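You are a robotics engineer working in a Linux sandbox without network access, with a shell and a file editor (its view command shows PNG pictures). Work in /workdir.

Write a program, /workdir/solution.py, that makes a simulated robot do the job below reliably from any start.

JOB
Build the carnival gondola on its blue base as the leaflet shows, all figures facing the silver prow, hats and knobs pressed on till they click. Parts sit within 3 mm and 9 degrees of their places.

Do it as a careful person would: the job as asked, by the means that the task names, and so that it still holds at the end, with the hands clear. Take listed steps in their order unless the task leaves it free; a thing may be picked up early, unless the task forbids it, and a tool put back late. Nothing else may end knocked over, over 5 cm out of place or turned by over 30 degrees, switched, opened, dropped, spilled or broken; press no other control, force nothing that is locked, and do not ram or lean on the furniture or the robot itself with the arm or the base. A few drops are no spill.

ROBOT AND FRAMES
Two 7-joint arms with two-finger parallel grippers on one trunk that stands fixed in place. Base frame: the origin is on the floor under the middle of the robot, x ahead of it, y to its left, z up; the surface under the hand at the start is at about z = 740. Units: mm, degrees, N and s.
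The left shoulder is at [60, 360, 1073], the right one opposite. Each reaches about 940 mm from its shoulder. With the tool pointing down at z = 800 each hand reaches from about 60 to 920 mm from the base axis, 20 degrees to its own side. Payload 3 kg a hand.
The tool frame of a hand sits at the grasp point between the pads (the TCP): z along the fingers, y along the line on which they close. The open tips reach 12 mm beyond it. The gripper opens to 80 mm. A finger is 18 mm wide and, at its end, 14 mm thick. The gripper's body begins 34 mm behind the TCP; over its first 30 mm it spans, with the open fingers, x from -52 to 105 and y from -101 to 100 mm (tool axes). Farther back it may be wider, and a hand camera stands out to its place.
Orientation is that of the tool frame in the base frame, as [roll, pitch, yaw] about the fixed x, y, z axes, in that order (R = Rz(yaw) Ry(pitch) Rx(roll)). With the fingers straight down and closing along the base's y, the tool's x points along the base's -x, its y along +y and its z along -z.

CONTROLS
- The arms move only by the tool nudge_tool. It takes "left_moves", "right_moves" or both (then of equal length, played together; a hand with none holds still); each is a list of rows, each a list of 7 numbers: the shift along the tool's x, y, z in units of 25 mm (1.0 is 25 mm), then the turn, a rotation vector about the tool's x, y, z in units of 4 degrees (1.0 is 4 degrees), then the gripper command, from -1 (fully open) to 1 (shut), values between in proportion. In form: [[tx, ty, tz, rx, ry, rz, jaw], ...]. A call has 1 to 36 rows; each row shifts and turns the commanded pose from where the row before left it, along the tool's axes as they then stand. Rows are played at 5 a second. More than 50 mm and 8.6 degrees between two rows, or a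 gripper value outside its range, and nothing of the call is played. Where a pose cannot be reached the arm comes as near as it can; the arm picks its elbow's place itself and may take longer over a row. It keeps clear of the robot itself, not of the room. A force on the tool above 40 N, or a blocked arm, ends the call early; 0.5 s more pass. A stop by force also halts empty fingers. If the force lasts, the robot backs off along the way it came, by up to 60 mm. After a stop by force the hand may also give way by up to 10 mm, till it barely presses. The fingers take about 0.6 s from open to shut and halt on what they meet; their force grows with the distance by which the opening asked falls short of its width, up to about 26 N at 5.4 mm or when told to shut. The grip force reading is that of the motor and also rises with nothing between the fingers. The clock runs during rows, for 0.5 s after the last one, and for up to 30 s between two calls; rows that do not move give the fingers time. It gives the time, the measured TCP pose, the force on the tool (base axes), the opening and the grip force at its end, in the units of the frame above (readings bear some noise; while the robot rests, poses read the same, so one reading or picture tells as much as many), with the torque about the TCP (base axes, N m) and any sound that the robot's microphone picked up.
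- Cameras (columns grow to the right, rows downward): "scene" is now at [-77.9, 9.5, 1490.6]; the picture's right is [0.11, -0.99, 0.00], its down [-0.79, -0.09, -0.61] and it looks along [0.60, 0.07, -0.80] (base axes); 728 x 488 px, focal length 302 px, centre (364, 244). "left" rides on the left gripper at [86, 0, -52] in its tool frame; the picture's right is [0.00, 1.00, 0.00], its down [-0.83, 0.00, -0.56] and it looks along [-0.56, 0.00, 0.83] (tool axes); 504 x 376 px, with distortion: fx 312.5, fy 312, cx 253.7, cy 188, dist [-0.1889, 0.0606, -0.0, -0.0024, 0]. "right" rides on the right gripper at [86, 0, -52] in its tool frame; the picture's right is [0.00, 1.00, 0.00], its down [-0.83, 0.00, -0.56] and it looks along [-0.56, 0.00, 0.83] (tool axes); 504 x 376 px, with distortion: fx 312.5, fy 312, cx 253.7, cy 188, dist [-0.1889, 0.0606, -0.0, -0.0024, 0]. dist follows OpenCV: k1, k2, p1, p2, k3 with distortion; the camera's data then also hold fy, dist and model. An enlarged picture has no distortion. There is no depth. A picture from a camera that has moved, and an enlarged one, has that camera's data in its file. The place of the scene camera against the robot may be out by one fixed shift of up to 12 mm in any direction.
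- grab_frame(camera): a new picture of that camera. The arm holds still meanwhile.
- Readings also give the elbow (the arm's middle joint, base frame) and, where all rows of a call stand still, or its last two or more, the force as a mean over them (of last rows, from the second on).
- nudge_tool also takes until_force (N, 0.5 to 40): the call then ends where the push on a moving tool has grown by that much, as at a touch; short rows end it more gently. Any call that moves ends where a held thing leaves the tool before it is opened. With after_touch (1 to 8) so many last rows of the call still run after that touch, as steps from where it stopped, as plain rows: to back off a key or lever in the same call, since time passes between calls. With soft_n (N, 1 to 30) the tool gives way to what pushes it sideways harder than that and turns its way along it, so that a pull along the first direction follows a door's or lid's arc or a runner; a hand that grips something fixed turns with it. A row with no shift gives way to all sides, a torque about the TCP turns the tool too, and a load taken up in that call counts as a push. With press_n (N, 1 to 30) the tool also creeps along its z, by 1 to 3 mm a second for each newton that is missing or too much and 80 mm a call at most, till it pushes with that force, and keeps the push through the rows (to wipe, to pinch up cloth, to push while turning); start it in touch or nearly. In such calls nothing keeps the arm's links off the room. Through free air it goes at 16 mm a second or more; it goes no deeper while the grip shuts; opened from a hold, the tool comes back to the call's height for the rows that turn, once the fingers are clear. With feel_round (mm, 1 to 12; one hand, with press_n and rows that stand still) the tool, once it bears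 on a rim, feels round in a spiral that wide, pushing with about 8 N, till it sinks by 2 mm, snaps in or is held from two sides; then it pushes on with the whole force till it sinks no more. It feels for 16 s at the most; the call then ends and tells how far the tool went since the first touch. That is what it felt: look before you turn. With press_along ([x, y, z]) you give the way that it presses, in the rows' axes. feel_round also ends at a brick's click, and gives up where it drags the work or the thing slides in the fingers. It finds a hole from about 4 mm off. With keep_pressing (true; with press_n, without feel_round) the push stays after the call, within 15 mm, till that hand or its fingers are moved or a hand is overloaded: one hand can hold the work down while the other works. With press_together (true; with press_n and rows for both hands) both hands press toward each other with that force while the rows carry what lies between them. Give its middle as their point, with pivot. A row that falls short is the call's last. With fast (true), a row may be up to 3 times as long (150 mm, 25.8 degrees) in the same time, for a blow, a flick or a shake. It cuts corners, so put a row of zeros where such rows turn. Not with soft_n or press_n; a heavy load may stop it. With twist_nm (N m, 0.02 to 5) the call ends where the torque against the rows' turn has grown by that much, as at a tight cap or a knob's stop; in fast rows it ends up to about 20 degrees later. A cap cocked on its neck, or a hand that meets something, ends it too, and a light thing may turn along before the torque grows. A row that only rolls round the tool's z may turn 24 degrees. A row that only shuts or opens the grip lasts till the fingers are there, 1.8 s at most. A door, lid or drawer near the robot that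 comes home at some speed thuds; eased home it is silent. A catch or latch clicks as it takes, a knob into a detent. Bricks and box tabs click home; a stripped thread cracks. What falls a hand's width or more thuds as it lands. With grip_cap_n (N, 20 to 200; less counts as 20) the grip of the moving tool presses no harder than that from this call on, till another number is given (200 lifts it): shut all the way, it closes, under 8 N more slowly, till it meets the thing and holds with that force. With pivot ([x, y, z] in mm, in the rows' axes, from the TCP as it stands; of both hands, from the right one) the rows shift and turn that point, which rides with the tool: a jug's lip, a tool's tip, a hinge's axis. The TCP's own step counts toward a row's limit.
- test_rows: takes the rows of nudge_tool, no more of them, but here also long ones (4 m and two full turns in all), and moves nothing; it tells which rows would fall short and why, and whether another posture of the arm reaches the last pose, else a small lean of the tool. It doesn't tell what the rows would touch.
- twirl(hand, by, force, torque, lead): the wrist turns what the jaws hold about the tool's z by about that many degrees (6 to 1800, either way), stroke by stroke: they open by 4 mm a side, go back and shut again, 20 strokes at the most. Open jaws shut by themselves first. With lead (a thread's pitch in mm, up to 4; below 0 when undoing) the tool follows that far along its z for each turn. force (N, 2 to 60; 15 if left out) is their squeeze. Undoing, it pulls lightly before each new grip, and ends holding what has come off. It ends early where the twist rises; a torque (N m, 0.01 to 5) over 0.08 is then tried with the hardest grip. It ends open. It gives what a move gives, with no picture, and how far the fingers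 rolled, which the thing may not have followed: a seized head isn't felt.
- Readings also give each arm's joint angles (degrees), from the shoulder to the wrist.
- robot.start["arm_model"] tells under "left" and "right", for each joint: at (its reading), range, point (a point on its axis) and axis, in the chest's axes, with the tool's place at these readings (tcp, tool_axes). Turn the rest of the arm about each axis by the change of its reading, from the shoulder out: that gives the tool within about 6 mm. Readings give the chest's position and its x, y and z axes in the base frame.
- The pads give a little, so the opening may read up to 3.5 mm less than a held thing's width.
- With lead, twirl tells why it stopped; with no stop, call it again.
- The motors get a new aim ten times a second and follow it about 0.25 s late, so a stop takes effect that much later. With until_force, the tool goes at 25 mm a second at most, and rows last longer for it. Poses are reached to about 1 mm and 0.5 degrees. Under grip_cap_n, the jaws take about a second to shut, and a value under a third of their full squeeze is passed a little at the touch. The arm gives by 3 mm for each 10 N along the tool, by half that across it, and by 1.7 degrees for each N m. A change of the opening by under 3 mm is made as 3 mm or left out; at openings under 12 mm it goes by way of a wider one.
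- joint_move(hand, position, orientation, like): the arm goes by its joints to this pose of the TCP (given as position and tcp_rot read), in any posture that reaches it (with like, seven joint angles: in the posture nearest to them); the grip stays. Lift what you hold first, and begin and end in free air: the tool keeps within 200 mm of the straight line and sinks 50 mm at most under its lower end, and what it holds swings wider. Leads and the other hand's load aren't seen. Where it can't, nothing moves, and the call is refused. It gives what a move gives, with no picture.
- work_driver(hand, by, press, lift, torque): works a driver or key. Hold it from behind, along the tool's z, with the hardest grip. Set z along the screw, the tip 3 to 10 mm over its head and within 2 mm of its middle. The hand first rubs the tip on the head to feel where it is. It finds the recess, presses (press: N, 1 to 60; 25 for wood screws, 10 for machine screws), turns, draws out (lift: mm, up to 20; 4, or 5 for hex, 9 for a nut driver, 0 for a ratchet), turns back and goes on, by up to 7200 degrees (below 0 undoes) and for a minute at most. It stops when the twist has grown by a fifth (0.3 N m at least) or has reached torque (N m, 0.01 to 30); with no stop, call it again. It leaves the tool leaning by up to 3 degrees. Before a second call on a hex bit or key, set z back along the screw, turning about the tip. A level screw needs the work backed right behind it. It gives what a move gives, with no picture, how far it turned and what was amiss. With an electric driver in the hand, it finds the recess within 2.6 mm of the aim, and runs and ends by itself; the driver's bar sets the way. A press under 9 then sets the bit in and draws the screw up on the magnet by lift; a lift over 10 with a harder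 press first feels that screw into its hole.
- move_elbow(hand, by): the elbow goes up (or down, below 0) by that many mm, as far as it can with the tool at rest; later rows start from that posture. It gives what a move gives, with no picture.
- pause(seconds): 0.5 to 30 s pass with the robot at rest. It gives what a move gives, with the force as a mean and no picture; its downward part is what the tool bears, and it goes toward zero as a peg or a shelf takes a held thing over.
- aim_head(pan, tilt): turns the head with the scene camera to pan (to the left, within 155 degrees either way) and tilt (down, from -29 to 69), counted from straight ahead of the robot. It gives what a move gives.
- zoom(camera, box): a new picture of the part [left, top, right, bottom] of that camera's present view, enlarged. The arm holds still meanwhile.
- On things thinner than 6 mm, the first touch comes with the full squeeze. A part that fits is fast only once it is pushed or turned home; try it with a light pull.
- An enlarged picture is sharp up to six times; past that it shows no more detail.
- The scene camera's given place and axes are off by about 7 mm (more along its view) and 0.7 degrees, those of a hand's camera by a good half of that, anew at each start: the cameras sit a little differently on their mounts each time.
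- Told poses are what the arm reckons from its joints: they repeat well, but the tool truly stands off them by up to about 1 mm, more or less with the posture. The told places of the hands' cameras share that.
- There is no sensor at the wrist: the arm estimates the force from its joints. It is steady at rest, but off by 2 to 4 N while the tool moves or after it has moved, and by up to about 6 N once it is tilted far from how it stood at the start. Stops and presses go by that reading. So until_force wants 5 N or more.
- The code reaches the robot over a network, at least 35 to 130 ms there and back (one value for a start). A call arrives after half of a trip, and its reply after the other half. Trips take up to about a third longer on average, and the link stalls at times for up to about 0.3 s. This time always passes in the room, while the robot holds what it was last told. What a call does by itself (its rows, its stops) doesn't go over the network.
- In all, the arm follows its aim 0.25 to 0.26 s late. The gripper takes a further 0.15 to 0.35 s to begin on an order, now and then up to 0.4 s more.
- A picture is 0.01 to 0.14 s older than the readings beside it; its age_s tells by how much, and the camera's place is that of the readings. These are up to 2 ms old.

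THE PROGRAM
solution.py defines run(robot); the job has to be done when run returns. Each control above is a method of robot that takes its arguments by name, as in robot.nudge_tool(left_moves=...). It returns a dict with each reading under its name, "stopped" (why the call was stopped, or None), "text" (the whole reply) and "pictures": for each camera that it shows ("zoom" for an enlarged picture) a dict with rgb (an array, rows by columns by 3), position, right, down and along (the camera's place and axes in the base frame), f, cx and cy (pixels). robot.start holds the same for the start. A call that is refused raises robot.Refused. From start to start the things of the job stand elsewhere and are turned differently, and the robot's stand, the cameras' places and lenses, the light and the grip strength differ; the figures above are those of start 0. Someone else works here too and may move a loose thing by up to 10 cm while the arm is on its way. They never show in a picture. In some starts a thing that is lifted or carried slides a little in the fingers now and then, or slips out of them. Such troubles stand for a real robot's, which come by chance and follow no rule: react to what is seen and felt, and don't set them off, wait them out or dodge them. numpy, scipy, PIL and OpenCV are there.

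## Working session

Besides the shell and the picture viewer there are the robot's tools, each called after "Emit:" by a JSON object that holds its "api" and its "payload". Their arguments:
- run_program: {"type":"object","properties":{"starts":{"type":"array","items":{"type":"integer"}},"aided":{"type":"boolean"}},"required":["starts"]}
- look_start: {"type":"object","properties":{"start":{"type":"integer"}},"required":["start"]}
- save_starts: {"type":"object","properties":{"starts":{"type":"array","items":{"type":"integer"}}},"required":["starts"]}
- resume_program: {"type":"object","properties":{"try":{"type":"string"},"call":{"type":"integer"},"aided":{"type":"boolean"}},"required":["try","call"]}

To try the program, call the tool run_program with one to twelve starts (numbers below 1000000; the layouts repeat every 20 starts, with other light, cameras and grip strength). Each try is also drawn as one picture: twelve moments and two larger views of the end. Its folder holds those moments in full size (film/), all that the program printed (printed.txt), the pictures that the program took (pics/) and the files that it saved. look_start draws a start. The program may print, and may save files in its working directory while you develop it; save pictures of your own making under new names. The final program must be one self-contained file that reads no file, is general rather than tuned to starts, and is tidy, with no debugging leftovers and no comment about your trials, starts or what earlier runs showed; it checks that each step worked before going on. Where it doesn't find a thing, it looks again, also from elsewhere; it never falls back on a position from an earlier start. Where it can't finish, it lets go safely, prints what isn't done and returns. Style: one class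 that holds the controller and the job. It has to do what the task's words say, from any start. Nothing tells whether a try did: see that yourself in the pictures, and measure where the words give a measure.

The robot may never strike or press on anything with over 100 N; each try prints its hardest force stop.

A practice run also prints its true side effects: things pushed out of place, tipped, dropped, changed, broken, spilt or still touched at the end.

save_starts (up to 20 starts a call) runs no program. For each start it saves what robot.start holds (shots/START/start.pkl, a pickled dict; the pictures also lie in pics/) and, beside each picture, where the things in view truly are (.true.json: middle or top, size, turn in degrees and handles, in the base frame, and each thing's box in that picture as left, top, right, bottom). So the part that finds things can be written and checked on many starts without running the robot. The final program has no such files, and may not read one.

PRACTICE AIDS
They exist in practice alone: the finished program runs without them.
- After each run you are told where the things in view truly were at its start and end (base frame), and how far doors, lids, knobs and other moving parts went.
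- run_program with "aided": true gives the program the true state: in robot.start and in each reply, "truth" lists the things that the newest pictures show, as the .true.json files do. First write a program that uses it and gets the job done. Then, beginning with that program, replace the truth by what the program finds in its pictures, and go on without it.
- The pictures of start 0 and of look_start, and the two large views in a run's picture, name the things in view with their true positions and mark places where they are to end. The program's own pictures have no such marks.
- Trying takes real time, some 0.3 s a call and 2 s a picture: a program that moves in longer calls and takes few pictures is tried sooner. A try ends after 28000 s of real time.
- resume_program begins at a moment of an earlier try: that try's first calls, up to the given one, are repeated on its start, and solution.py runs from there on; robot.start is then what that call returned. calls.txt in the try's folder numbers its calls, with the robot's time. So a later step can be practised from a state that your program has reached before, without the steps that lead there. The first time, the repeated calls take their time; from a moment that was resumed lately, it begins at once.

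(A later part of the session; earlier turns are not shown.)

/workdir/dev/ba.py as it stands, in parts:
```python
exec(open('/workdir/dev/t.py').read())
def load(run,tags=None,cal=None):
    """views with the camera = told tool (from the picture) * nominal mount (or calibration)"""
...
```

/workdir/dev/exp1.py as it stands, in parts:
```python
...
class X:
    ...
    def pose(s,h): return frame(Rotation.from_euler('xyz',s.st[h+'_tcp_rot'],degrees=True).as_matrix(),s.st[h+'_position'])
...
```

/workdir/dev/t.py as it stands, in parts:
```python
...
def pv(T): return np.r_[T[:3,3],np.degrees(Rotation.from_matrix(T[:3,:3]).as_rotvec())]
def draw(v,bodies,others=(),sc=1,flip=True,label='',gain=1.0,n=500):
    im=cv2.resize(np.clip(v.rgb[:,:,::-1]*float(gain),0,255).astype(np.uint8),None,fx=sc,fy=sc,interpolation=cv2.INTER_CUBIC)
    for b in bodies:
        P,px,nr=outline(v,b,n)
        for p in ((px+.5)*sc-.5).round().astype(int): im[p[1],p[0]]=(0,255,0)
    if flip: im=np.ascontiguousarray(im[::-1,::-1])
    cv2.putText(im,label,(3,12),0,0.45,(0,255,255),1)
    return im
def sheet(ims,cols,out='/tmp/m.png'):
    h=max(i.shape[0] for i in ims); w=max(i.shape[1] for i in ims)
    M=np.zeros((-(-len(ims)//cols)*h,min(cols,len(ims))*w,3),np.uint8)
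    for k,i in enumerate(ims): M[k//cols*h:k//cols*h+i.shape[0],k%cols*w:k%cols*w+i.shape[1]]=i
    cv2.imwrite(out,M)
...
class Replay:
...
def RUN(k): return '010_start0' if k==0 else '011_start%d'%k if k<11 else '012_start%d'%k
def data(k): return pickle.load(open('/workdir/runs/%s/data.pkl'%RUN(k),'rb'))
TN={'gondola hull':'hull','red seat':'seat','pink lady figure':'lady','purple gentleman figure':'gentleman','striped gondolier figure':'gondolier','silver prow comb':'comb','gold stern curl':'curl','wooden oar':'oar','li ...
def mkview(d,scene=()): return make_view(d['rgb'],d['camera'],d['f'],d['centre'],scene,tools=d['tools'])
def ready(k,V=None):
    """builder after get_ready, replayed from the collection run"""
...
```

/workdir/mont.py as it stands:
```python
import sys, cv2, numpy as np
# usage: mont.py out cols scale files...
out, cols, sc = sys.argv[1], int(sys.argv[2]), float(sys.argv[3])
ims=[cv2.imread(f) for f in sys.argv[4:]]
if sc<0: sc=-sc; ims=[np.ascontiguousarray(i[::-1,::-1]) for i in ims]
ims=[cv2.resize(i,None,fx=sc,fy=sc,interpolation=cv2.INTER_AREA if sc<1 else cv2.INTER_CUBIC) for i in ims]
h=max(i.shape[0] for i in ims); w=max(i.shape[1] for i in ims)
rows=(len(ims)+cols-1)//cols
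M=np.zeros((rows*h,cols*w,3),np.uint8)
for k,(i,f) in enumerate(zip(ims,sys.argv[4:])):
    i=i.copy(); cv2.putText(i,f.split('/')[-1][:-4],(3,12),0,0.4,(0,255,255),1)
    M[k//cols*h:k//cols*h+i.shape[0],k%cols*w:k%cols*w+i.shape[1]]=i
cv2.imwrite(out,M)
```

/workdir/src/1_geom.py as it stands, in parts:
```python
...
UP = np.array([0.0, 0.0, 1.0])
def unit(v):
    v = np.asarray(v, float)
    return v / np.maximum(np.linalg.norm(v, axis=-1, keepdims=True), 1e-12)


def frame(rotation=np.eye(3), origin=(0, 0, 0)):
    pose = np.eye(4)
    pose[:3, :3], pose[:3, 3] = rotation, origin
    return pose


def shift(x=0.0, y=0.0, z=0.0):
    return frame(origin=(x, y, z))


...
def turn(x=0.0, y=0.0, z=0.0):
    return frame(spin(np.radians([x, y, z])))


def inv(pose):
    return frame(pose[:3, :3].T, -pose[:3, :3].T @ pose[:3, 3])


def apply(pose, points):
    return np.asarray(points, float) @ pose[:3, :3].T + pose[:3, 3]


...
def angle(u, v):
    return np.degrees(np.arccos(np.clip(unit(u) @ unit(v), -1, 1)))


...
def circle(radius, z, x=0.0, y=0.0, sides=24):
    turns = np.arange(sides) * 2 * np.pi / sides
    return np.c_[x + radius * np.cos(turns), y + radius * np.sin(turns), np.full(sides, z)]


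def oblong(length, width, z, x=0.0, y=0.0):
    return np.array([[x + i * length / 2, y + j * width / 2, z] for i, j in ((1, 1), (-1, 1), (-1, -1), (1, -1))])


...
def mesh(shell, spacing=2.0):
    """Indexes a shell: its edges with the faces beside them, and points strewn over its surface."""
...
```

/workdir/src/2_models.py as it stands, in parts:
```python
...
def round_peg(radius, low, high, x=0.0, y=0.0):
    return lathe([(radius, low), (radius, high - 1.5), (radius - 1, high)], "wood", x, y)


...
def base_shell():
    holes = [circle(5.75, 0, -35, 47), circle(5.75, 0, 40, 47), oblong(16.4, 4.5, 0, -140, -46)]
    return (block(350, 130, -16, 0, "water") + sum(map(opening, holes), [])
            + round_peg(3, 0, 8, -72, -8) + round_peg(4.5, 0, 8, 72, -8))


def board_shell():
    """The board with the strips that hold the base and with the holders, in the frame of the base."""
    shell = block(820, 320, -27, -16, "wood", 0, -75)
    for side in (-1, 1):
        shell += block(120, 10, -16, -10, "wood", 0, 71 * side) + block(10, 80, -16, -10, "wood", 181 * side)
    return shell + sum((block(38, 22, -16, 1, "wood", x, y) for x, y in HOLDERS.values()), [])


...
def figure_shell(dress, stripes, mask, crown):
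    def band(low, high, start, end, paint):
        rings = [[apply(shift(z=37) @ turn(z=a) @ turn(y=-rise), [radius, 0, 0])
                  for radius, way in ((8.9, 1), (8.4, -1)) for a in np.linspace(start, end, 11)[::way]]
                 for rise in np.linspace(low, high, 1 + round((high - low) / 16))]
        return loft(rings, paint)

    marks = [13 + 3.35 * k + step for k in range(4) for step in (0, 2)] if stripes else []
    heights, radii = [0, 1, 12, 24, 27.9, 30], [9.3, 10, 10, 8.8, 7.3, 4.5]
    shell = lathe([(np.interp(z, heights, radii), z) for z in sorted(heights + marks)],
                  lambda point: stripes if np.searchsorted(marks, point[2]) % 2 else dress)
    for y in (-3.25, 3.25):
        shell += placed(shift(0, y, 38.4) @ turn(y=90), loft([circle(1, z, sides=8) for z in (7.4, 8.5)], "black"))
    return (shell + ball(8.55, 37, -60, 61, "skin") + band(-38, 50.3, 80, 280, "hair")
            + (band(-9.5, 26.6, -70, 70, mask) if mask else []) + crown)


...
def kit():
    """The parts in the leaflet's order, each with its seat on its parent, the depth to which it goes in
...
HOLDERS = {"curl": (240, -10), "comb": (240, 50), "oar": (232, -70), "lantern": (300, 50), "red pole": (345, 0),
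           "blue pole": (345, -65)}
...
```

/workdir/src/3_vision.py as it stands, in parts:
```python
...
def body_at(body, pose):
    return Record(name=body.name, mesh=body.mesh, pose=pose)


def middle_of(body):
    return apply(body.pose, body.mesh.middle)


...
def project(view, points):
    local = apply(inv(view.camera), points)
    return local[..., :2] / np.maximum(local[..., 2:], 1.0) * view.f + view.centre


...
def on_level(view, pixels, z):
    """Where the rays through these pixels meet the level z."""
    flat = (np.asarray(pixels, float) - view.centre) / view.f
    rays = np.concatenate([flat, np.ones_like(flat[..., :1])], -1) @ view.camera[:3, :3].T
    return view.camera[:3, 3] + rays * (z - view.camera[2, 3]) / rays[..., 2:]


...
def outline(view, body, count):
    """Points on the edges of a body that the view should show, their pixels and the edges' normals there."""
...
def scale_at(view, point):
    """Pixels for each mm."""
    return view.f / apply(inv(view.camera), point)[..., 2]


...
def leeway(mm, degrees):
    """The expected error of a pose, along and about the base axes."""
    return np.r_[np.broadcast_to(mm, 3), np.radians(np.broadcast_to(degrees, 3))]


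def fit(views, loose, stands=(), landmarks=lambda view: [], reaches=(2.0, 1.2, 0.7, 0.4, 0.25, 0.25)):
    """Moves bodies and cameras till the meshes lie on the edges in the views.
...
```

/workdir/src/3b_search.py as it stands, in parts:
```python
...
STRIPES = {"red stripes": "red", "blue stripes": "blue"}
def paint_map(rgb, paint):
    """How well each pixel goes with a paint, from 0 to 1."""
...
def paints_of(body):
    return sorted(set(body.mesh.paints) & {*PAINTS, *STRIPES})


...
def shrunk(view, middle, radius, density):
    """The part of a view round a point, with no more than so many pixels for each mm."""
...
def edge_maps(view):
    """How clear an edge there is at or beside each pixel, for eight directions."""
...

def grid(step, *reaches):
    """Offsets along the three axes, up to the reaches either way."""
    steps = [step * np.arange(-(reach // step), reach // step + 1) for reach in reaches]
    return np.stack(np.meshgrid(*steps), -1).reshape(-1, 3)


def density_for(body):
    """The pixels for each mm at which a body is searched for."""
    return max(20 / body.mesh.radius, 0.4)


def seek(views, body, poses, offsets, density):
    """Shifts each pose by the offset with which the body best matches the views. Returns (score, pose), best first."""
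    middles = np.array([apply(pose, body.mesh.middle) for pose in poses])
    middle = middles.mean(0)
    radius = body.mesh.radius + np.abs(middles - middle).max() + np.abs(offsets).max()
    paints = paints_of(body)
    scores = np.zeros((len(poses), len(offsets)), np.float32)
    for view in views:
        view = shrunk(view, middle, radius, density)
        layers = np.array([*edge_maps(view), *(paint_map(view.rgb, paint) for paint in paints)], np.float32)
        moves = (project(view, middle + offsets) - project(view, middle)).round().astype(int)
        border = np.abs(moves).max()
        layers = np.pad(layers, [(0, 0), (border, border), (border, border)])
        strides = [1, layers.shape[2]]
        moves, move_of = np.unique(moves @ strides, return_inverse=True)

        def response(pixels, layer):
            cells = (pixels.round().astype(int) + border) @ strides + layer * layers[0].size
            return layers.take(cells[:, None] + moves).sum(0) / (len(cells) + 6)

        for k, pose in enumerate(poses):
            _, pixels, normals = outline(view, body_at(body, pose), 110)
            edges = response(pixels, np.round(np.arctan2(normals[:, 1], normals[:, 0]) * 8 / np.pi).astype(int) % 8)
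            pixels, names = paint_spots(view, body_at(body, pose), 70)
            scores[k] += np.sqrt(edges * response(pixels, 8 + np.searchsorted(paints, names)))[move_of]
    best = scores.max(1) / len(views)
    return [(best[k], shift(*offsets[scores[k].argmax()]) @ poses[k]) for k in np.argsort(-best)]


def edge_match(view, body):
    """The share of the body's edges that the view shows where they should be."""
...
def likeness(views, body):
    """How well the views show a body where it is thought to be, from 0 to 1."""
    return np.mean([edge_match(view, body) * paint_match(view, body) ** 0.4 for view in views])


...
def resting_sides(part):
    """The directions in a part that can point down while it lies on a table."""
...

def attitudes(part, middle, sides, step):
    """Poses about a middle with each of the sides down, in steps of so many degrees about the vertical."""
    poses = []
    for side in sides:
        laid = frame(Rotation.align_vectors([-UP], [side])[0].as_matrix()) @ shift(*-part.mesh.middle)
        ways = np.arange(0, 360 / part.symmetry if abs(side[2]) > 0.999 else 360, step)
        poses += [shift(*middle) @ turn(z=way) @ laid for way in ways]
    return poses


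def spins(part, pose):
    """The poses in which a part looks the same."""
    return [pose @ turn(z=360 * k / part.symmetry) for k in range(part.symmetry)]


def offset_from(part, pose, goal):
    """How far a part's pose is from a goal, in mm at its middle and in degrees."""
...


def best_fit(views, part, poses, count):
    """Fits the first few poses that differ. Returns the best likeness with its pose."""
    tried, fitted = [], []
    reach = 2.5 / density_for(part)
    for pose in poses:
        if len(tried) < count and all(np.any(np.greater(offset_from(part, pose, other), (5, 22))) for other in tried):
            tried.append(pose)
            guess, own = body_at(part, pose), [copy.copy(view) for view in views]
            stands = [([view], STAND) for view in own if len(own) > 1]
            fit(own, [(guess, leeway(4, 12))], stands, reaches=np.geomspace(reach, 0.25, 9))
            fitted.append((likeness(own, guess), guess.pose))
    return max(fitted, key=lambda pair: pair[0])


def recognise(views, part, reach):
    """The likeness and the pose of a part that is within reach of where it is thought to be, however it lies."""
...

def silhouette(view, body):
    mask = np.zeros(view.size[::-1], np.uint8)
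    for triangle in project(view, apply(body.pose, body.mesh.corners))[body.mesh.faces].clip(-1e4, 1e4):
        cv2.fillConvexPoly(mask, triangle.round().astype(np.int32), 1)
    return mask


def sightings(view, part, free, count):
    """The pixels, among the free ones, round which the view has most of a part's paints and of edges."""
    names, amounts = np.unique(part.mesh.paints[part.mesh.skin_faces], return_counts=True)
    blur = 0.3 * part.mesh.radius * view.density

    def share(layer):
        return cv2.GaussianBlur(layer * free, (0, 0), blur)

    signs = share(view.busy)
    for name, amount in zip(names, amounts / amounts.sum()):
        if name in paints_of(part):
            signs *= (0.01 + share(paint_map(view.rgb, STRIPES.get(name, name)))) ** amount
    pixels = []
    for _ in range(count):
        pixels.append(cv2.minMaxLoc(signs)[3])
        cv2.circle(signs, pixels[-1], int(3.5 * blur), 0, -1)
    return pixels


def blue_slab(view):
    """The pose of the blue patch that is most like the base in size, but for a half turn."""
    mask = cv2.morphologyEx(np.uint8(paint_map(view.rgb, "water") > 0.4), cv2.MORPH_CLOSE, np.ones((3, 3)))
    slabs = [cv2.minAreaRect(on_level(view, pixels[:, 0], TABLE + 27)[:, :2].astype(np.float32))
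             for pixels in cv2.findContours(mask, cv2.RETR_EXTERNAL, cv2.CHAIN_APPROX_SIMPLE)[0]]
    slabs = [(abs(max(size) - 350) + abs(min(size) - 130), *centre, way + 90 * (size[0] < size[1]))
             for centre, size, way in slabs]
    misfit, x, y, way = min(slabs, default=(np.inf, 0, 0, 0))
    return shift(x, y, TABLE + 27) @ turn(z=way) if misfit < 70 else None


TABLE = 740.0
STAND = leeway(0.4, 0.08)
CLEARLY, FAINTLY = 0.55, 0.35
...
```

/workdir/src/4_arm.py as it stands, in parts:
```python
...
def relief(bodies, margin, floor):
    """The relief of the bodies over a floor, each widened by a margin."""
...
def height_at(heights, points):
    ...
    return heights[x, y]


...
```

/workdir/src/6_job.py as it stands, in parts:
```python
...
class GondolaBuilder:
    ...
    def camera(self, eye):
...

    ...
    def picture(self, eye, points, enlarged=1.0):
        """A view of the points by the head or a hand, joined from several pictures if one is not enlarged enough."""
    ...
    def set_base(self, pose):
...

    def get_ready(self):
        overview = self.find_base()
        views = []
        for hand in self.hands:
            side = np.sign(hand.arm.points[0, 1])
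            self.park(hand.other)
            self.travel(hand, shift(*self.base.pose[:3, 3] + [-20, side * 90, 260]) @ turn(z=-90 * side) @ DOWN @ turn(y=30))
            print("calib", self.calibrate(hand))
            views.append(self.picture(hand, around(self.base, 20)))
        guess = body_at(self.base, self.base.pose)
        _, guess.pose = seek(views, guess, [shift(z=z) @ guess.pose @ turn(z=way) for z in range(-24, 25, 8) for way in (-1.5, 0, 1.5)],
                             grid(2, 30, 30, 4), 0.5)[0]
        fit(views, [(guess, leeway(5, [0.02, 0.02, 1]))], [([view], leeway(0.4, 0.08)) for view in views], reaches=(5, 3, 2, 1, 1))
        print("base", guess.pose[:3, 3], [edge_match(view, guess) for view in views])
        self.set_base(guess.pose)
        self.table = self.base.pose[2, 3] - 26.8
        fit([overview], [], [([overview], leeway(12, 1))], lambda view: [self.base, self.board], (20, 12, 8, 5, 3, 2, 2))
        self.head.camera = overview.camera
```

View /tmp/m.png

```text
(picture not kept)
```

```bash
cd /workdir && cat > /tmp/a.py <<'E'
exec(open('/workdir/dev/t.py').read())
for k in (9,17,1):
    V=[]; j=ready(k,V)
    for v,h in zip((V[7],V[14]),j.hands):
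        v.camera=v.tools[h.name]@h.mount; g=body_at(j.base,j.base.pose)
        fit([v],[(g,leeway(5,1))],reaches=(5,3,2,1,1)); print(k,pv(g.pose),edge_match(v,g))
        g=body_at(j.base,j.base.pose);fit([v],[(g,leeway(5,[.02,.02,1]))],reaches=(5,3,2,1,1)); print(k,pv(g.pose),edge_match(v,g))
E
python /tmp/a.py
cat > dev/ev_rec.py <<'E'
exec(open('/workdir/dev/t.py').read())
from multiprocessing import Pool
cv2.setNumThreads(1)
P={p.name:p for p in kit()}
board=Record(name='board',mesh=mesh(board_shell(),20)); base=Record(name='base',mesh=mesh(base_shell(),20))
only=sys.argv[1:]
def one(k):
    D=data(k); board.pose=base.pose=D['base']; out=[]; rng=np.random.default_rng(k)
    for i,(t,vs,_) in enumerate(D['close']):
        b=P[TN[t['name']]]
        if only and b.name not in only: continue
        b.pose=shift(*t['centre']+rng.uniform(-8,8,3))@turn(*rng.uniform(-90,90,3))@shift(*-b.mesh.middle)
        vs=[mkview(v,[board,base]) for v in vs]; t0=time.time()
        s,b.pose=recognise(vs,b,14)
        e=np.linalg.norm(middle_of(b)-t['centre']); tilt=angle(b.pose[:3,2],UP); yaw=np.degrees(np.arctan2(b.pose[1,0],b.pose[0,0]))
        per=360/b.symmetry; dy=(yaw-t['yaw']+per/2)%per-per/2 if t['tilt']<5 and b.symmetry<24 else 0
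        out.append((k,i,b.name,s,e,tilt-t['tilt'],dy,time.time()-t0,b.pose,t['tilt']))
    return out
R=sum(Pool(2).map(one,range(20),1),[]); pickle.dump(R,open('/tmp/rec_res.pkl','wb'))
for n in P:
    r=np.array([x[3:8] for x in R if x[2]==n])
    if len(r): print('%-11s'%n,len(r),'score',np.percentile(r[:,0],[0,10,50]),'err',np.percentile(r[:,1],[50,100]),'tilt',np.percentile(abs(r[:,2]),[50,100]),'yaw',np.percentile(abs(r[:,3]),[50,100]),'t %.1f'%r[:,4].mean())
for x in R:
    if x[3]<.45 or x[4]>3 or abs(x[5])>4 or abs(x[6])>4: print(x[:3],np.array(x[3:7]),x[9])
E
export OMP_NUM_THREADS=1 OPENBLAS_NUM_THREADS=1; time python dev/ev_rec.py
```

```text
calib 0.6470449439041026
calib 0.7210154755118747
base [583.01 -20.4  765.5 ] [np.float64(0.5829474385425719), np.float64(0.50370348638132)]
9 [583.06 -20.   766.75   0.08  -0.14 -90.05] 0.8935232356189146
9 [583.09 -20.02 766.8   -0.    -0.   -90.05] 0.8930685359527201
9 [583.32 -20.44 766.58   0.11  -0.1  -90.11] 0.8680280359514364
9 [583.35 -20.43 766.61   0.    -0.   -90.11] 0.8701246765419406
calib 0.6375060780941693
calib 0.6966889493079365
base [532.44 -20.95 766.94] [np.float64(0.8397926895642066), np.float64(0.8670373613416646)]
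17 [532.86 -21.22 767.86   0.05  -0.27 -90.  ] 0.8594902040211395
17 [532.9  -21.29 767.89  -0.    -0.   -90.  ] 0.854598266404207
17 [531.9  -20.77 766.25   0.05  -0.25 -89.76] 0.8783874018293865
17 [531.94 -20.8  766.31  -0.    -0.   -89.76] 0.8776340109484831
calib 0.7125325464051233
calib 0.6755648120713268
base [ 583.59 -118.75  766.74] [np.float64(0.8435558172966358), np.float64(0.8288209366267901)]
1 [ 583.79 -118.27  765.73    0.27   -0.04  -90.04] 0.8661494085604045
1 [ 583.82 -118.23  765.84    0.      0.    -90.05] 0.8624583220717638
1 [ 583.31 -119.47  767.35    0.19    0.07  -90.03] 0.8662928489445908
1 [ 583.32 -119.42  767.37    0.      0.    -90.04] 0.8654689752377441
hull        20 score [0.25 0.28 0.38] err [ 4.33 20.05] tilt [ 88.8 172.2] yaw [  1.23 179.77] t 4.6
curl        19 score [0.76 0.77 0.79] err [1.09 1.9 ] tilt [0.54 0.68] yaw [0.15 0.31] t 0.8
comb        20 score [0.14 0.43 0.66] err [1.3  7.37] tilt [ 0.05 48.19] yaw [ 0.08 21.16] t 1.6
seat        20 score [0.59 0.63 0.68] err [0.75 2.3 ] tilt [0.32 0.6 ] yaw [0.32 0.76] t 0.9
lantern     20 score [0.42 0.66 0.69] err [0.89 1.79] tilt [0.17 0.39] yaw [0.35 4.33] t 0.4
gondolier   20 score [0.45 0.5  0.53] err [0.8 2.1] tilt [0.11 0.25] yaw [0.14 0.51] t 6.1
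lady        20 score [0.68 0.7  0.71] err [0.71 2.1 ] tilt [0.11 0.31] yaw [0.17 0.61] t 1.5
gentleman   20 score [0.61 0.62 0.65] err [0.8  2.38] tilt [0.1 0.3] yaw [0.26 0.85] t 1.4
straw hat   20 score [0.66 0.71 0.74] err [0.86 1.59] tilt [0.24 0.51] yaw [0. 0.] t 0.4
black hat   19 score [0.65 0.75 0.82] err [5.05 6.71] tilt [179.32 179.71] yaw [0.08 0.6 ] t 0.4
oar         20 score [0.2  0.37 0.68] err [ 1.16 23.74] tilt [  0.27 156.57] yaw [  0.28 172.04] t 1.0
red pole    19 score [0.39 0.45 0.54] err [0.96 4.15] tilt [  0.15 179.66] yaw [0. 0.] t 0.8
first knob  40 score [0.22 0.51 0.77] err [ 0.91 10.59] tilt [ 0.15 53.11] yaw [0. 0.] t 0.4
(1, 0, 'hull') [   0.38    6.1   168.17 -179.57] 0
(1, 5, 'comb') [ 0.24  3.08 -1.94 -6.04] 2
(1, 11, 'black hat') [  0.79   6.32 179.32  -0.06] 0
(2, 0, 'hull') [  0.27  20.05  19.3  172.71] 0
(2, 7, 'oar') [  0.32  17.2   29.47 172.04] 3
(2, 11, 'black hat') [  0.78   5.31 179.27   0.01] 0
(3, 0, 'hull') [0.39 2.08 1.69 0.57] 0
(3, 11, 'black hat') [  0.84   4.16 179.65   0.08] 0
(3, 12, 'first knob') [ 0.43 10.59  3.38  0.  ] 90
(3, 13, 'first knob') [0.35 1.85 0.02 0.  ] 90
(4, 9, 'red pole') [  0.39   4.15 179.66   0.  ] 0
(4, 11, 'black hat') [  0.77   4.74 179.37   0.06] 0
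(5, 0, 'hull') [0.37 0.16 0.98 1.07] 0
(5, 11, 'black hat') [  0.76   5.06 179.2    0.07] 0
(5, 13, 'first knob') [0.39 1.14 0.11 0.  ] 90
(6, 0, 'hull') [  0.25   5.85 168.06   1.55] 0
(6, 11, 'black hat') [  0.82   4.72 179.29   0.05] 0
(7, 0, 'hull') [  0.39   5.59 168.44   0.75] 0
(7, 5, 'comb') [ 0.45  1.13 -0.31 -0.08] 2
(7, 11, 'black hat') [  0.65   5.63 179.21  -0.42] 0
(8, 0, 'hull') [  0.29   8.19 165.35 179.77] 0
(8, 11, 'black hat') [  0.81   5.05 179.13   0.18] 0
(8, 13, 'first knob') [  0.22   8.66 -53.11   0.  ] 90
(9, 0, 'hull') [   0.39    5.01  167.74 -179.55] 0
(9, 11, 'black hat') [  0.76   5.29 179.02  -0.15] 0
(10, 11, 'black hat') [  0.84   5.87 179.35  -0.15] 0
(11, 0, 'hull') [   0.35    7.15  167.4  -178.96] 0
(11, 7, 'oar') [  0.2   23.74 156.57 164.27] 3
(11, 11, 'black hat') [  0.82   4.78 179.45  -0.  ] 0
(12, 0, 'hull') [ 0.41  1.51  1.36 -1.98] 0
(12, 11, 'black hat') [  0.83   4.77 179.71  -0.6 ] 0
(13, 0, 'hull') [   0.32   10.54  161.45 -178.55] 0
(13, 5, 'comb') [  0.14   7.37  48.19 -21.16] 2
(13, 7, 'oar') [ 0.37 17.21  0.55  0.58] 3
(13, 11, 'black hat') [  0.72   6.71 179.24  -0.15] 0
(14, 11, 'black hat') [  0.85   4.92 179.39   0.05] 0
(15, 0, 'hull') [  0.3    3.64 172.2    0.79] 0
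(15, 11, 'black hat') [  0.84   4.55 179.44  -0.08] 0
(16, 0, 'hull') [0.42 1.14 2.68 0.05] 0
(16, 8, 'lantern') [ 0.42  1.58  0.39 -4.33] 0
(16, 11, 'black hat') [  0.81   5.07 179.22   0.06] 0
(16, 12, 'first knob') [0.54 1.39 7.96 0.  ] 90
(17, 0, 'hull') [   0.31    8.3   158.3  -178.95] 0
(17, 11, 'black hat') [  0.83   5.72 179.5    0.25] 0
(18, 0, 'hull') [  0.34   6.43 170.78   1.39] 0
(18, 11, 'black hat') [  0.83   4.65 179.28   0.01] 0
(19, 11, 'black hat') [  0.83   4.04 179.38  -0.13] 0
real	3m34.352s
user	6m53.128s
sys	0m0.558s
```

```bash
cd /workdir && cat > dev/show_rec.py <<'E'
exec(open('/workdir/dev/t.py').read())
P={p.name:p for p in kit()}
R={(x[0],x[1]):x for x in pickle.load(open('/tmp/rec_res.pkl','rb'))}
ims=[]
for a in sys.argv[2:]:
    k,i=map(int,a.split(',')); D=data(k); x=R[k,i]; b=P[x[2]]; b.pose=x[8]
    for v in D['close'][i][1]: ims.append(draw(mkview(v),[b],sc=float(sys.argv[1]),label='%s %.2f'%(a,x[3]),n=250,gain=1.3))
sheet(ims,int(3/float(sys.argv[1])))
E
python dev/show_rec.py .5 1,5 13,5 2,7 3,12 3,13 8,13 16,8 16,12 5,13; cp /tmp/m.png /tmp/s.png; python dev/show_rec.py 1.5 0,4
```

```text
(no output)
```

View /tmp/s.png

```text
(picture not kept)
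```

View /tmp/m.png

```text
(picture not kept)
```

```bash
cd /workdir && cat > /tmp/a.py <<'E'
exec(open('/workdir/dev/t.py').read())
R=pickle.load(open('/tmp/rec_res.pkl','rb'))
g=Record(name='g',mesh=mesh(figure_shell("white",None,None,round_peg(2.2,44.5,49.8))))
zs=np.arange(9,29,.05); rs=np.interp(zs,[0, 1, 12, 24, 27.9, 30], [9.3, 10, 10, 8.8, 7.3, 4.5]); E=[]
for x in R:
    if x[2]!='gondolier' or x[9]>5: continue
    vs=[mkview(v) for v in data(x[0])['close'][x[1]][1]]; g.pose=x[8]
    fit(vs,[(g,leeway(2,3))],[([v],STAND) for v in vs],reaches=(1.5,1,.7,.5,.3,.25,.25))
    for v in vs:
        e=unit(apply(inv(g.pose),v.camera[:3,3])[:2])
        px=project(v,apply(g.pose,np.c_[rs[:,None]*e,zs])).astype(np.float32)
        red=cv2.remap(v.tones,px[None],None,1)[0]; red=red[:,1]/red[:,0]
        c=zs[np.flatnonzero(np.diff(red>.5))]
        if len(c)==8: E.append(c)
print(len(E),np.mean(E,0),np.std(E,0))
E
python /tmp/a.py
```

```text
38 [13.02 14.86 17.   18.84 21.   22.81 25.   26.88] [0.09 0.06 0.07 0.06 0.07 0.05 0.05 0.04]
```

```bash
cd /workdir && python - <<'E'
s=open('src/2_models.py').read()
s=s.replace("[13 + 3.35 * k + step for k in range(4) for step in (0, 2)]","[13 + 4 * k + step for k in range(4) for step in (0, 1.85)]")
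open('src/2_models.py','w').write(s)
s=open('src/3b_search.py').read()
def cut(a,b,new):
    global s
    s=s[:s.index(a)]+new+s[s.index(b):]
cut('def density_for','def seek','''def density_for(body):
    """The pixels for each mm at which a body is searched for."""
    return max(20 / body.mesh.radius, 0.9 if body.mesh.radius < 100 else 0.35)


''')
cut('def attitudes','def spins','''def attitudes(part, middle, sides, density):
    """Poses about a middle with each of the sides down, turned about the vertical in steps of a few pixels."""
    step = np.degrees(4.5 / (part.mesh.radius * density))
    poses = []
    for side in sides:
        laid = frame(Rotation.align_vectors([-UP], [side])[0].as_matrix()) @ shift(*-part.mesh.middle)
        ways = np.arange(0, 360 / part.symmetry if abs(side[2]) > 0.999 else 360, step)
        poses += [shift(*middle) @ turn(z=way) @ laid for way in ways]
    return poses


''')
cut('def best_fit','def silhouette','''def fitted(views, part, ranked, count):
    """Fits the first few of the ranked poses that differ. Returns the bodies, each with its likeness."""
    tried, guesses = [], []
    for _, pose in ranked:
        if len(tried) < count and all(np.any(np.greater(offset_from(part, pose, other), (5, 22))) for other in tried):
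            tried.append(pose)
            guess, own = body_at(part, pose), [copy.copy(view) for view in views]
            stands = [([view], STAND) for view in own if len(own) > 1]
            fit(own, [(guess, leeway(4, 12))], stands, reaches=np.geomspace(2.5 / density_for(part), 0.25, 9))
            guess.likeness = likeness(own, guess)
            guesses.append(guess)
    return guesses


def above_ground(part, pose, ground):
    """The share of a part that is not sunk in a relief; what plugs into a hole does not count."""
    points = apply(pose, part.mesh.skin[part.mesh.skin[:, 2] >= part.depth * (part.name in HOLDERS)])
    return np.mean(points[:, 2] > height_at(ground, points) - 1.8)


def recognise(views, part, reach, ground):
    """The likeness and the pose of a part that is within reach of where it is thought to be, however it lies."""
    middle, fine = middle_of(part), density_for(part)
    found = []
    for sides, density in ((resting_sides, fine), (all_sides, np.sqrt(fine * 8 / part.mesh.radius))):
        poses, offsets = attitudes(part, middle, sides(part), density), grid(1.2 / density, reach, reach, reach)
        guesses = (fitted(views, part, seek(views, part, [part.pose], offsets, density), 1)
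                   + fitted(views, part, seek(views, part, poses, offsets, density), 5))
        found += [(guess.likeness * above_ground(part, guess.pose, ground) ** 3, guess.pose) for guess in guesses]
        if best(found)[0] > CLEARLY:
            break
    return best(found)


''')
cut('def sightings','def blue_slab','''def sightings(view, part, free):
    """The pixels, among the free ones, round which the view has most of a part's paints and of edges."""
    names, amounts = np.unique(part.mesh.paints[part.mesh.skin_faces], return_counts=True)
    blur = 0.3 * part.mesh.radius * scale_at(view, on_level(view, view.size / 2, TABLE))

    def share(layer):
        return cv2.GaussianBlur(np.float32(layer * free), (0, 0), blur)

    signs = share(edge_maps(view).max(0) ** 2)
    for name, amount in zip(names, amounts / amounts.sum()):
        if name in paints_of(part):
            signs *= (0.01 + share(paint_map(view.rgb, STRIPES.get(name, name)))) ** amount
    for _ in range(5):
        pixel = cv2.minMaxLoc(signs)[3]
        cv2.circle(signs, pixel, int(3.5 * blur), 0, -1)
        yield pixel


def grounded(view, body, ground):
    """The body's pose, moved along the line of sight till it rests on a relief."""
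    middle = middle_of(body)
    moves = np.arange(-80, 80)[:, None] * unit(middle - view.camera[:3, 3])
    lowest = apply(body.pose, body.mesh.corners)[:, 2].min()
    return shift(*moves[np.argmax(lowest + moves[:, 2] < height_at(ground, middle + moves))]) @ body.pose


def find(view, part, free, ground, likely):
    """The likeness and the pose of what is most like a part, at the likely poses or on the free pixels of a view."""
    density, reach = density_for(part), 4 + 0.4 * part.mesh.radius
    found = [(0.0, None)]
    for pose in likely:
        guess, = fitted([view], part, seek([view], part, [pose], grid(1 / density, 5, 5, 0), density), 1)
        found.append((guess.likeness + 0.15, guess.pose))
    for pixel in sightings(view, part, free):
        if best(found)[0] > CLEARLY:
            break
        poses = attitudes(part, on_level(view, pixel, TABLE + 25), resting_sides(part), density)
        ranked = seek([view], part, poses, grid(1 / density, reach, reach, 0), density)
        found += [(guess.likeness, grounded(view, guess, ground)) for guess in fitted([view], part, ranked, 3)]
        DEBUG.append(found[-3:])
    return best(found)


DEBUG = []


''')
s=s.replace('''def grid(''','''def best(scored):
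    return max(scored, key=lambda entry: entry[0])


def grid(''')
open('src/3b_search.py','w').write(s)
s=open('src/6_job.py').read()
s=s.replace("reaches=(5, 3, 2, 1, 1))","reaches=np.geomspace(6, 1, 10))")
s+='''    # finding the parts

    def find_leaflet(self):
        view = self.picture(self.head, apply(self.base.pose, [(x, y, z) for x in (-350, 350) for y, z in ((120, -27), (420, 260))]))
        poses = [self.base.pose @ shift(0, 200, -27) @ turn(z=way) for way in range(60, 121, 2)]
        _, self.leaflet.pose = seek([view], self.leaflet, poses, grid(3, 200, 100, 0) @ self.base.pose[:3, :3].T, 0.25)[0]
        fit([view], [(self.leaflet, leeway([8, 8, 0.1], [0.02, 0.02, 2]))], reaches=np.geomspace(10, 2, 6))

    def ground(self):
        return relief([self.board, self.base], 0, self.table)

    def spot(self, view, parts):
        """Looks for parts all over a view, the large ones first."""
        view = shrunk(view, self.base.pose[:3, 3], 600, 1.4)
        area = np.zeros(view.size[::-1], np.uint8)
        cv2.fillConvexPoly(area, project(view, apply(self.base.pose, WORK_AREA)).astype(np.int32), 1)
        known = np.uint8(paint_map(view.rgb, "water") > 0.5) | silhouette(view, self.leaflet)
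        for x, y in outline(view, self.board, 20000)[1].round().astype(int):
            known[y, x] = 1
        for part in sorted(parts, key=lambda part: -part.mesh.radius):
            taken = np.max([known] + [silhouette(view, other) for other in self.parts if other.pose is not None], 0)
            likely = [self.base.pose @ shift(*HOLDERS[part.name], -12)] if part.name in HOLDERS else []
            score, pose = find(view, part, area > cv2.dilate(taken, np.ones((5, 5))), self.ground(), likely)
            part.score = score
            if score > FAINTLY:
                part.pose = pose


WORK_AREA = oblong(960, 540, -10, -40, -20)
'''
open('src/6_job.py','w').write(s)
E
cat > dev/ev_sur.py <<'E'
exec(open('/workdir/dev/t.py').read())
from multiprocessing import Pool
cv2.setNumThreads(1)
def one(k):
    D=data(k); j=GondolaBuilder(Replay(RUN(k))); j.set_base(D['base']); j.table=D['base'][2,3]-26.8
    sc=[j.base,j.board,j.leaflet,*j.parts]
    j.picture=lambda *a:mkview(D['leaf'],sc); j.find_leaflet(); o='%2d leaf %.2f'%(k,edge_match(j.picture(),j.leaflet))
    cv2.imwrite('/tmp/leaf%d.png'%k,draw(j.picture(),[j.leaflet],flip=False,sc=.55))
    v=mkview(D['survey'],sc); t0=time.time(); j.spot(v,j.parts); o+=' t%2.0f '%(time.time()-t0)
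    for p in j.parts:
        T=[t for t in D['truth'] if TN.get(t['name'])==p.name.replace('second','first')]
        e=min([np.linalg.norm(middle_of(p)-t['centre']) for t in T],default=0) if p.pose is not None else 999
        o+=' %s %2.0f'%(p.name[:3],p.score*100)+('(!%.0f)'%e if e>6 else '')
    cv2.imwrite('/tmp/sur%d.png'%k,draw(v,[p for p in j.parts if p.pose is not None],flip=False))
    return o
print('\n'.join(Pool(2).map(one,list(map(int,sys.argv[1:])) or range(20),1)))
E
export OMP_NUM_THREADS=1 OPENBLAS_NUM_THREADS=1; time python dev/ev_sur.py; python mont.py /tmp/m.png 5 1 /tmp/leaf?.png /tmp/leaf??.png
```

```text
 0 leaf 0.00 t15  hul 64 cur 84 com 77 sea 55(!14) lan 58 gon 60 lad 66 gen 67 str 38(!14) bla 67(!6) oar 79 red 67 blu 74 fir 47 sec 37
 1 leaf 0.00 t17  hul 64 cur 81 com 77 sea 39(!10) lan 52 gon 56 lad 52(!15) gen 58 str 56 bla 69 oar 88 red 72 blu 79 fir 40 sec 23(!999)
 2 leaf 0.00 t18  hul 64 cur 85 com 76 sea 57 lan 63 gon 47 lad 62 gen 60 str 59 bla 72 oar 85 red 68 blu 75 fir 52 sec 37
 3 leaf 0.00 t13  hul 61 cur 84 com 73 sea 56 lan 58 gon 64 lad 63 gen 57 str 51(!6) bla 64(!6) oar 80 red 65 blu 72 fir 49 sec 38
 4 leaf 0.00 t16  hul 65 cur 83 com 77 sea 63 lan 61 gon 54 lad 59 gen 61 str 57 bla 66 oar 83 red 70 blu 79 fir 45 sec 37
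 5 leaf 0.00 t16  hul 64 cur 84 com 73 sea 57 lan 55 gon 37 lad 61 gen 61 str 21(!999) bla 65 oar 81 red 65 blu 74 fir 60 sec 40
 6 leaf 0.00 t11  hul 65 cur 87 com 74 sea 60 lan 51 gon 61 lad 65 gen 68 str 53 bla 73 oar 87 red 66 blu 77 fir 54 sec 51
 7 leaf 0.00 t16  hul 67 cur 86 com 76 sea 60 lan 52 gon 56 lad 64 gen 53 str 56 bla 69 oar 86 red 67 blu 76 fir 53 sec 33(!999)
 8 leaf 0.00 t17  hul 62 cur 86 com 74 sea 60 lan 55 gon 49 lad 60 gen 56 str 57 bla 70 oar 83 red 67 blu 76 fir 50 sec 20(!999)
 9 leaf 0.00 t26  hul 62(!6) cur 71(!12) com 47(!11) sea 57(!8) lan 52(!15) gon 55 lad 38(!261) gen 12(!999) str 55(!11) bla 69 oar 85 red 58 blu 69 fir 56(!6) sec 43(!13)
10 leaf 0.00 t16  hul 57 cur 83 com 73 sea 51 lan 57 gon 42(!18) lad 65 gen 61 str 55 bla 66 oar 87 red 69 blu 76 fir 50 sec 41(!7)
11 leaf 0.00 t19  hul 61 cur 80 com 70 sea 56 lan 40 gon 55 lad 32(!999) gen 58 str 58 bla 64 oar 81 red 63 blu 72 fir 62 sec 55
12 leaf 0.00 t20  hul 64 cur 84 com 73 sea 48 lan 32(!999) gon 59 lad 62 gen 48 str 53 bla 70 oar 85 red 66 blu 74 fir 52 sec 45
13 leaf 0.00 t21  hul 63 cur 84 com 73 sea 60 lan 57 gon 49 lad 68 gen 13(!999) str 53 bla 68 oar 79 red 66 blu 73 fir 56 sec 54
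14 leaf 0.00 t18  hul 57 cur 77 com 64 sea 62 lan 47 gon 26(!999) lad 62 gen 55 str 24(!999) bla 57(!6) oar 83 red 65 blu 73 fir 42 sec 41
15 leaf 0.00 t21  hul 63 cur 86 com 73 sea 35 lan 34(!999) gon 53 lad 73 gen 57 str 51 bla 71 oar 86 red 65 blu 75 fir 44 sec 41
16 leaf 0.00 t20  hul 65 cur 85 com 78 sea 23(!999) lan 58 gon 57 lad 61 gen 51 str 57 bla 68 oar 85 red 70 blu 76 fir 55 sec 41
17 leaf 0.00 t23  hul 57(!8) cur 62(!36) com 44(!63) sea 59(!7) lan 55(!69) gon 55(!13) lad 31(!999) gen 56 str 59(!16) bla 71(!19) oar 62(!7) red 40 blu 51 fir 47(!44) sec 40(!8)
18 leaf 0.00 t22  hul 55 cur 82 com 71 sea 42 lan 52(!17) gon 53 lad 58 gen 53 str 50 bla 62(!6) oar 86 red 69 blu 76 fir 50 sec 39
19 leaf 0.00 t19  hul 59 cur 83 com 69 sea 60 lan 38 gon 27(!999) lad 58 gen 59 str 54 bla 57 oar 88 red 63 blu 71 fir 41 sec 29(!999)
real	3m15.804s
user	5m41.650s
sys	0m21.250s
```

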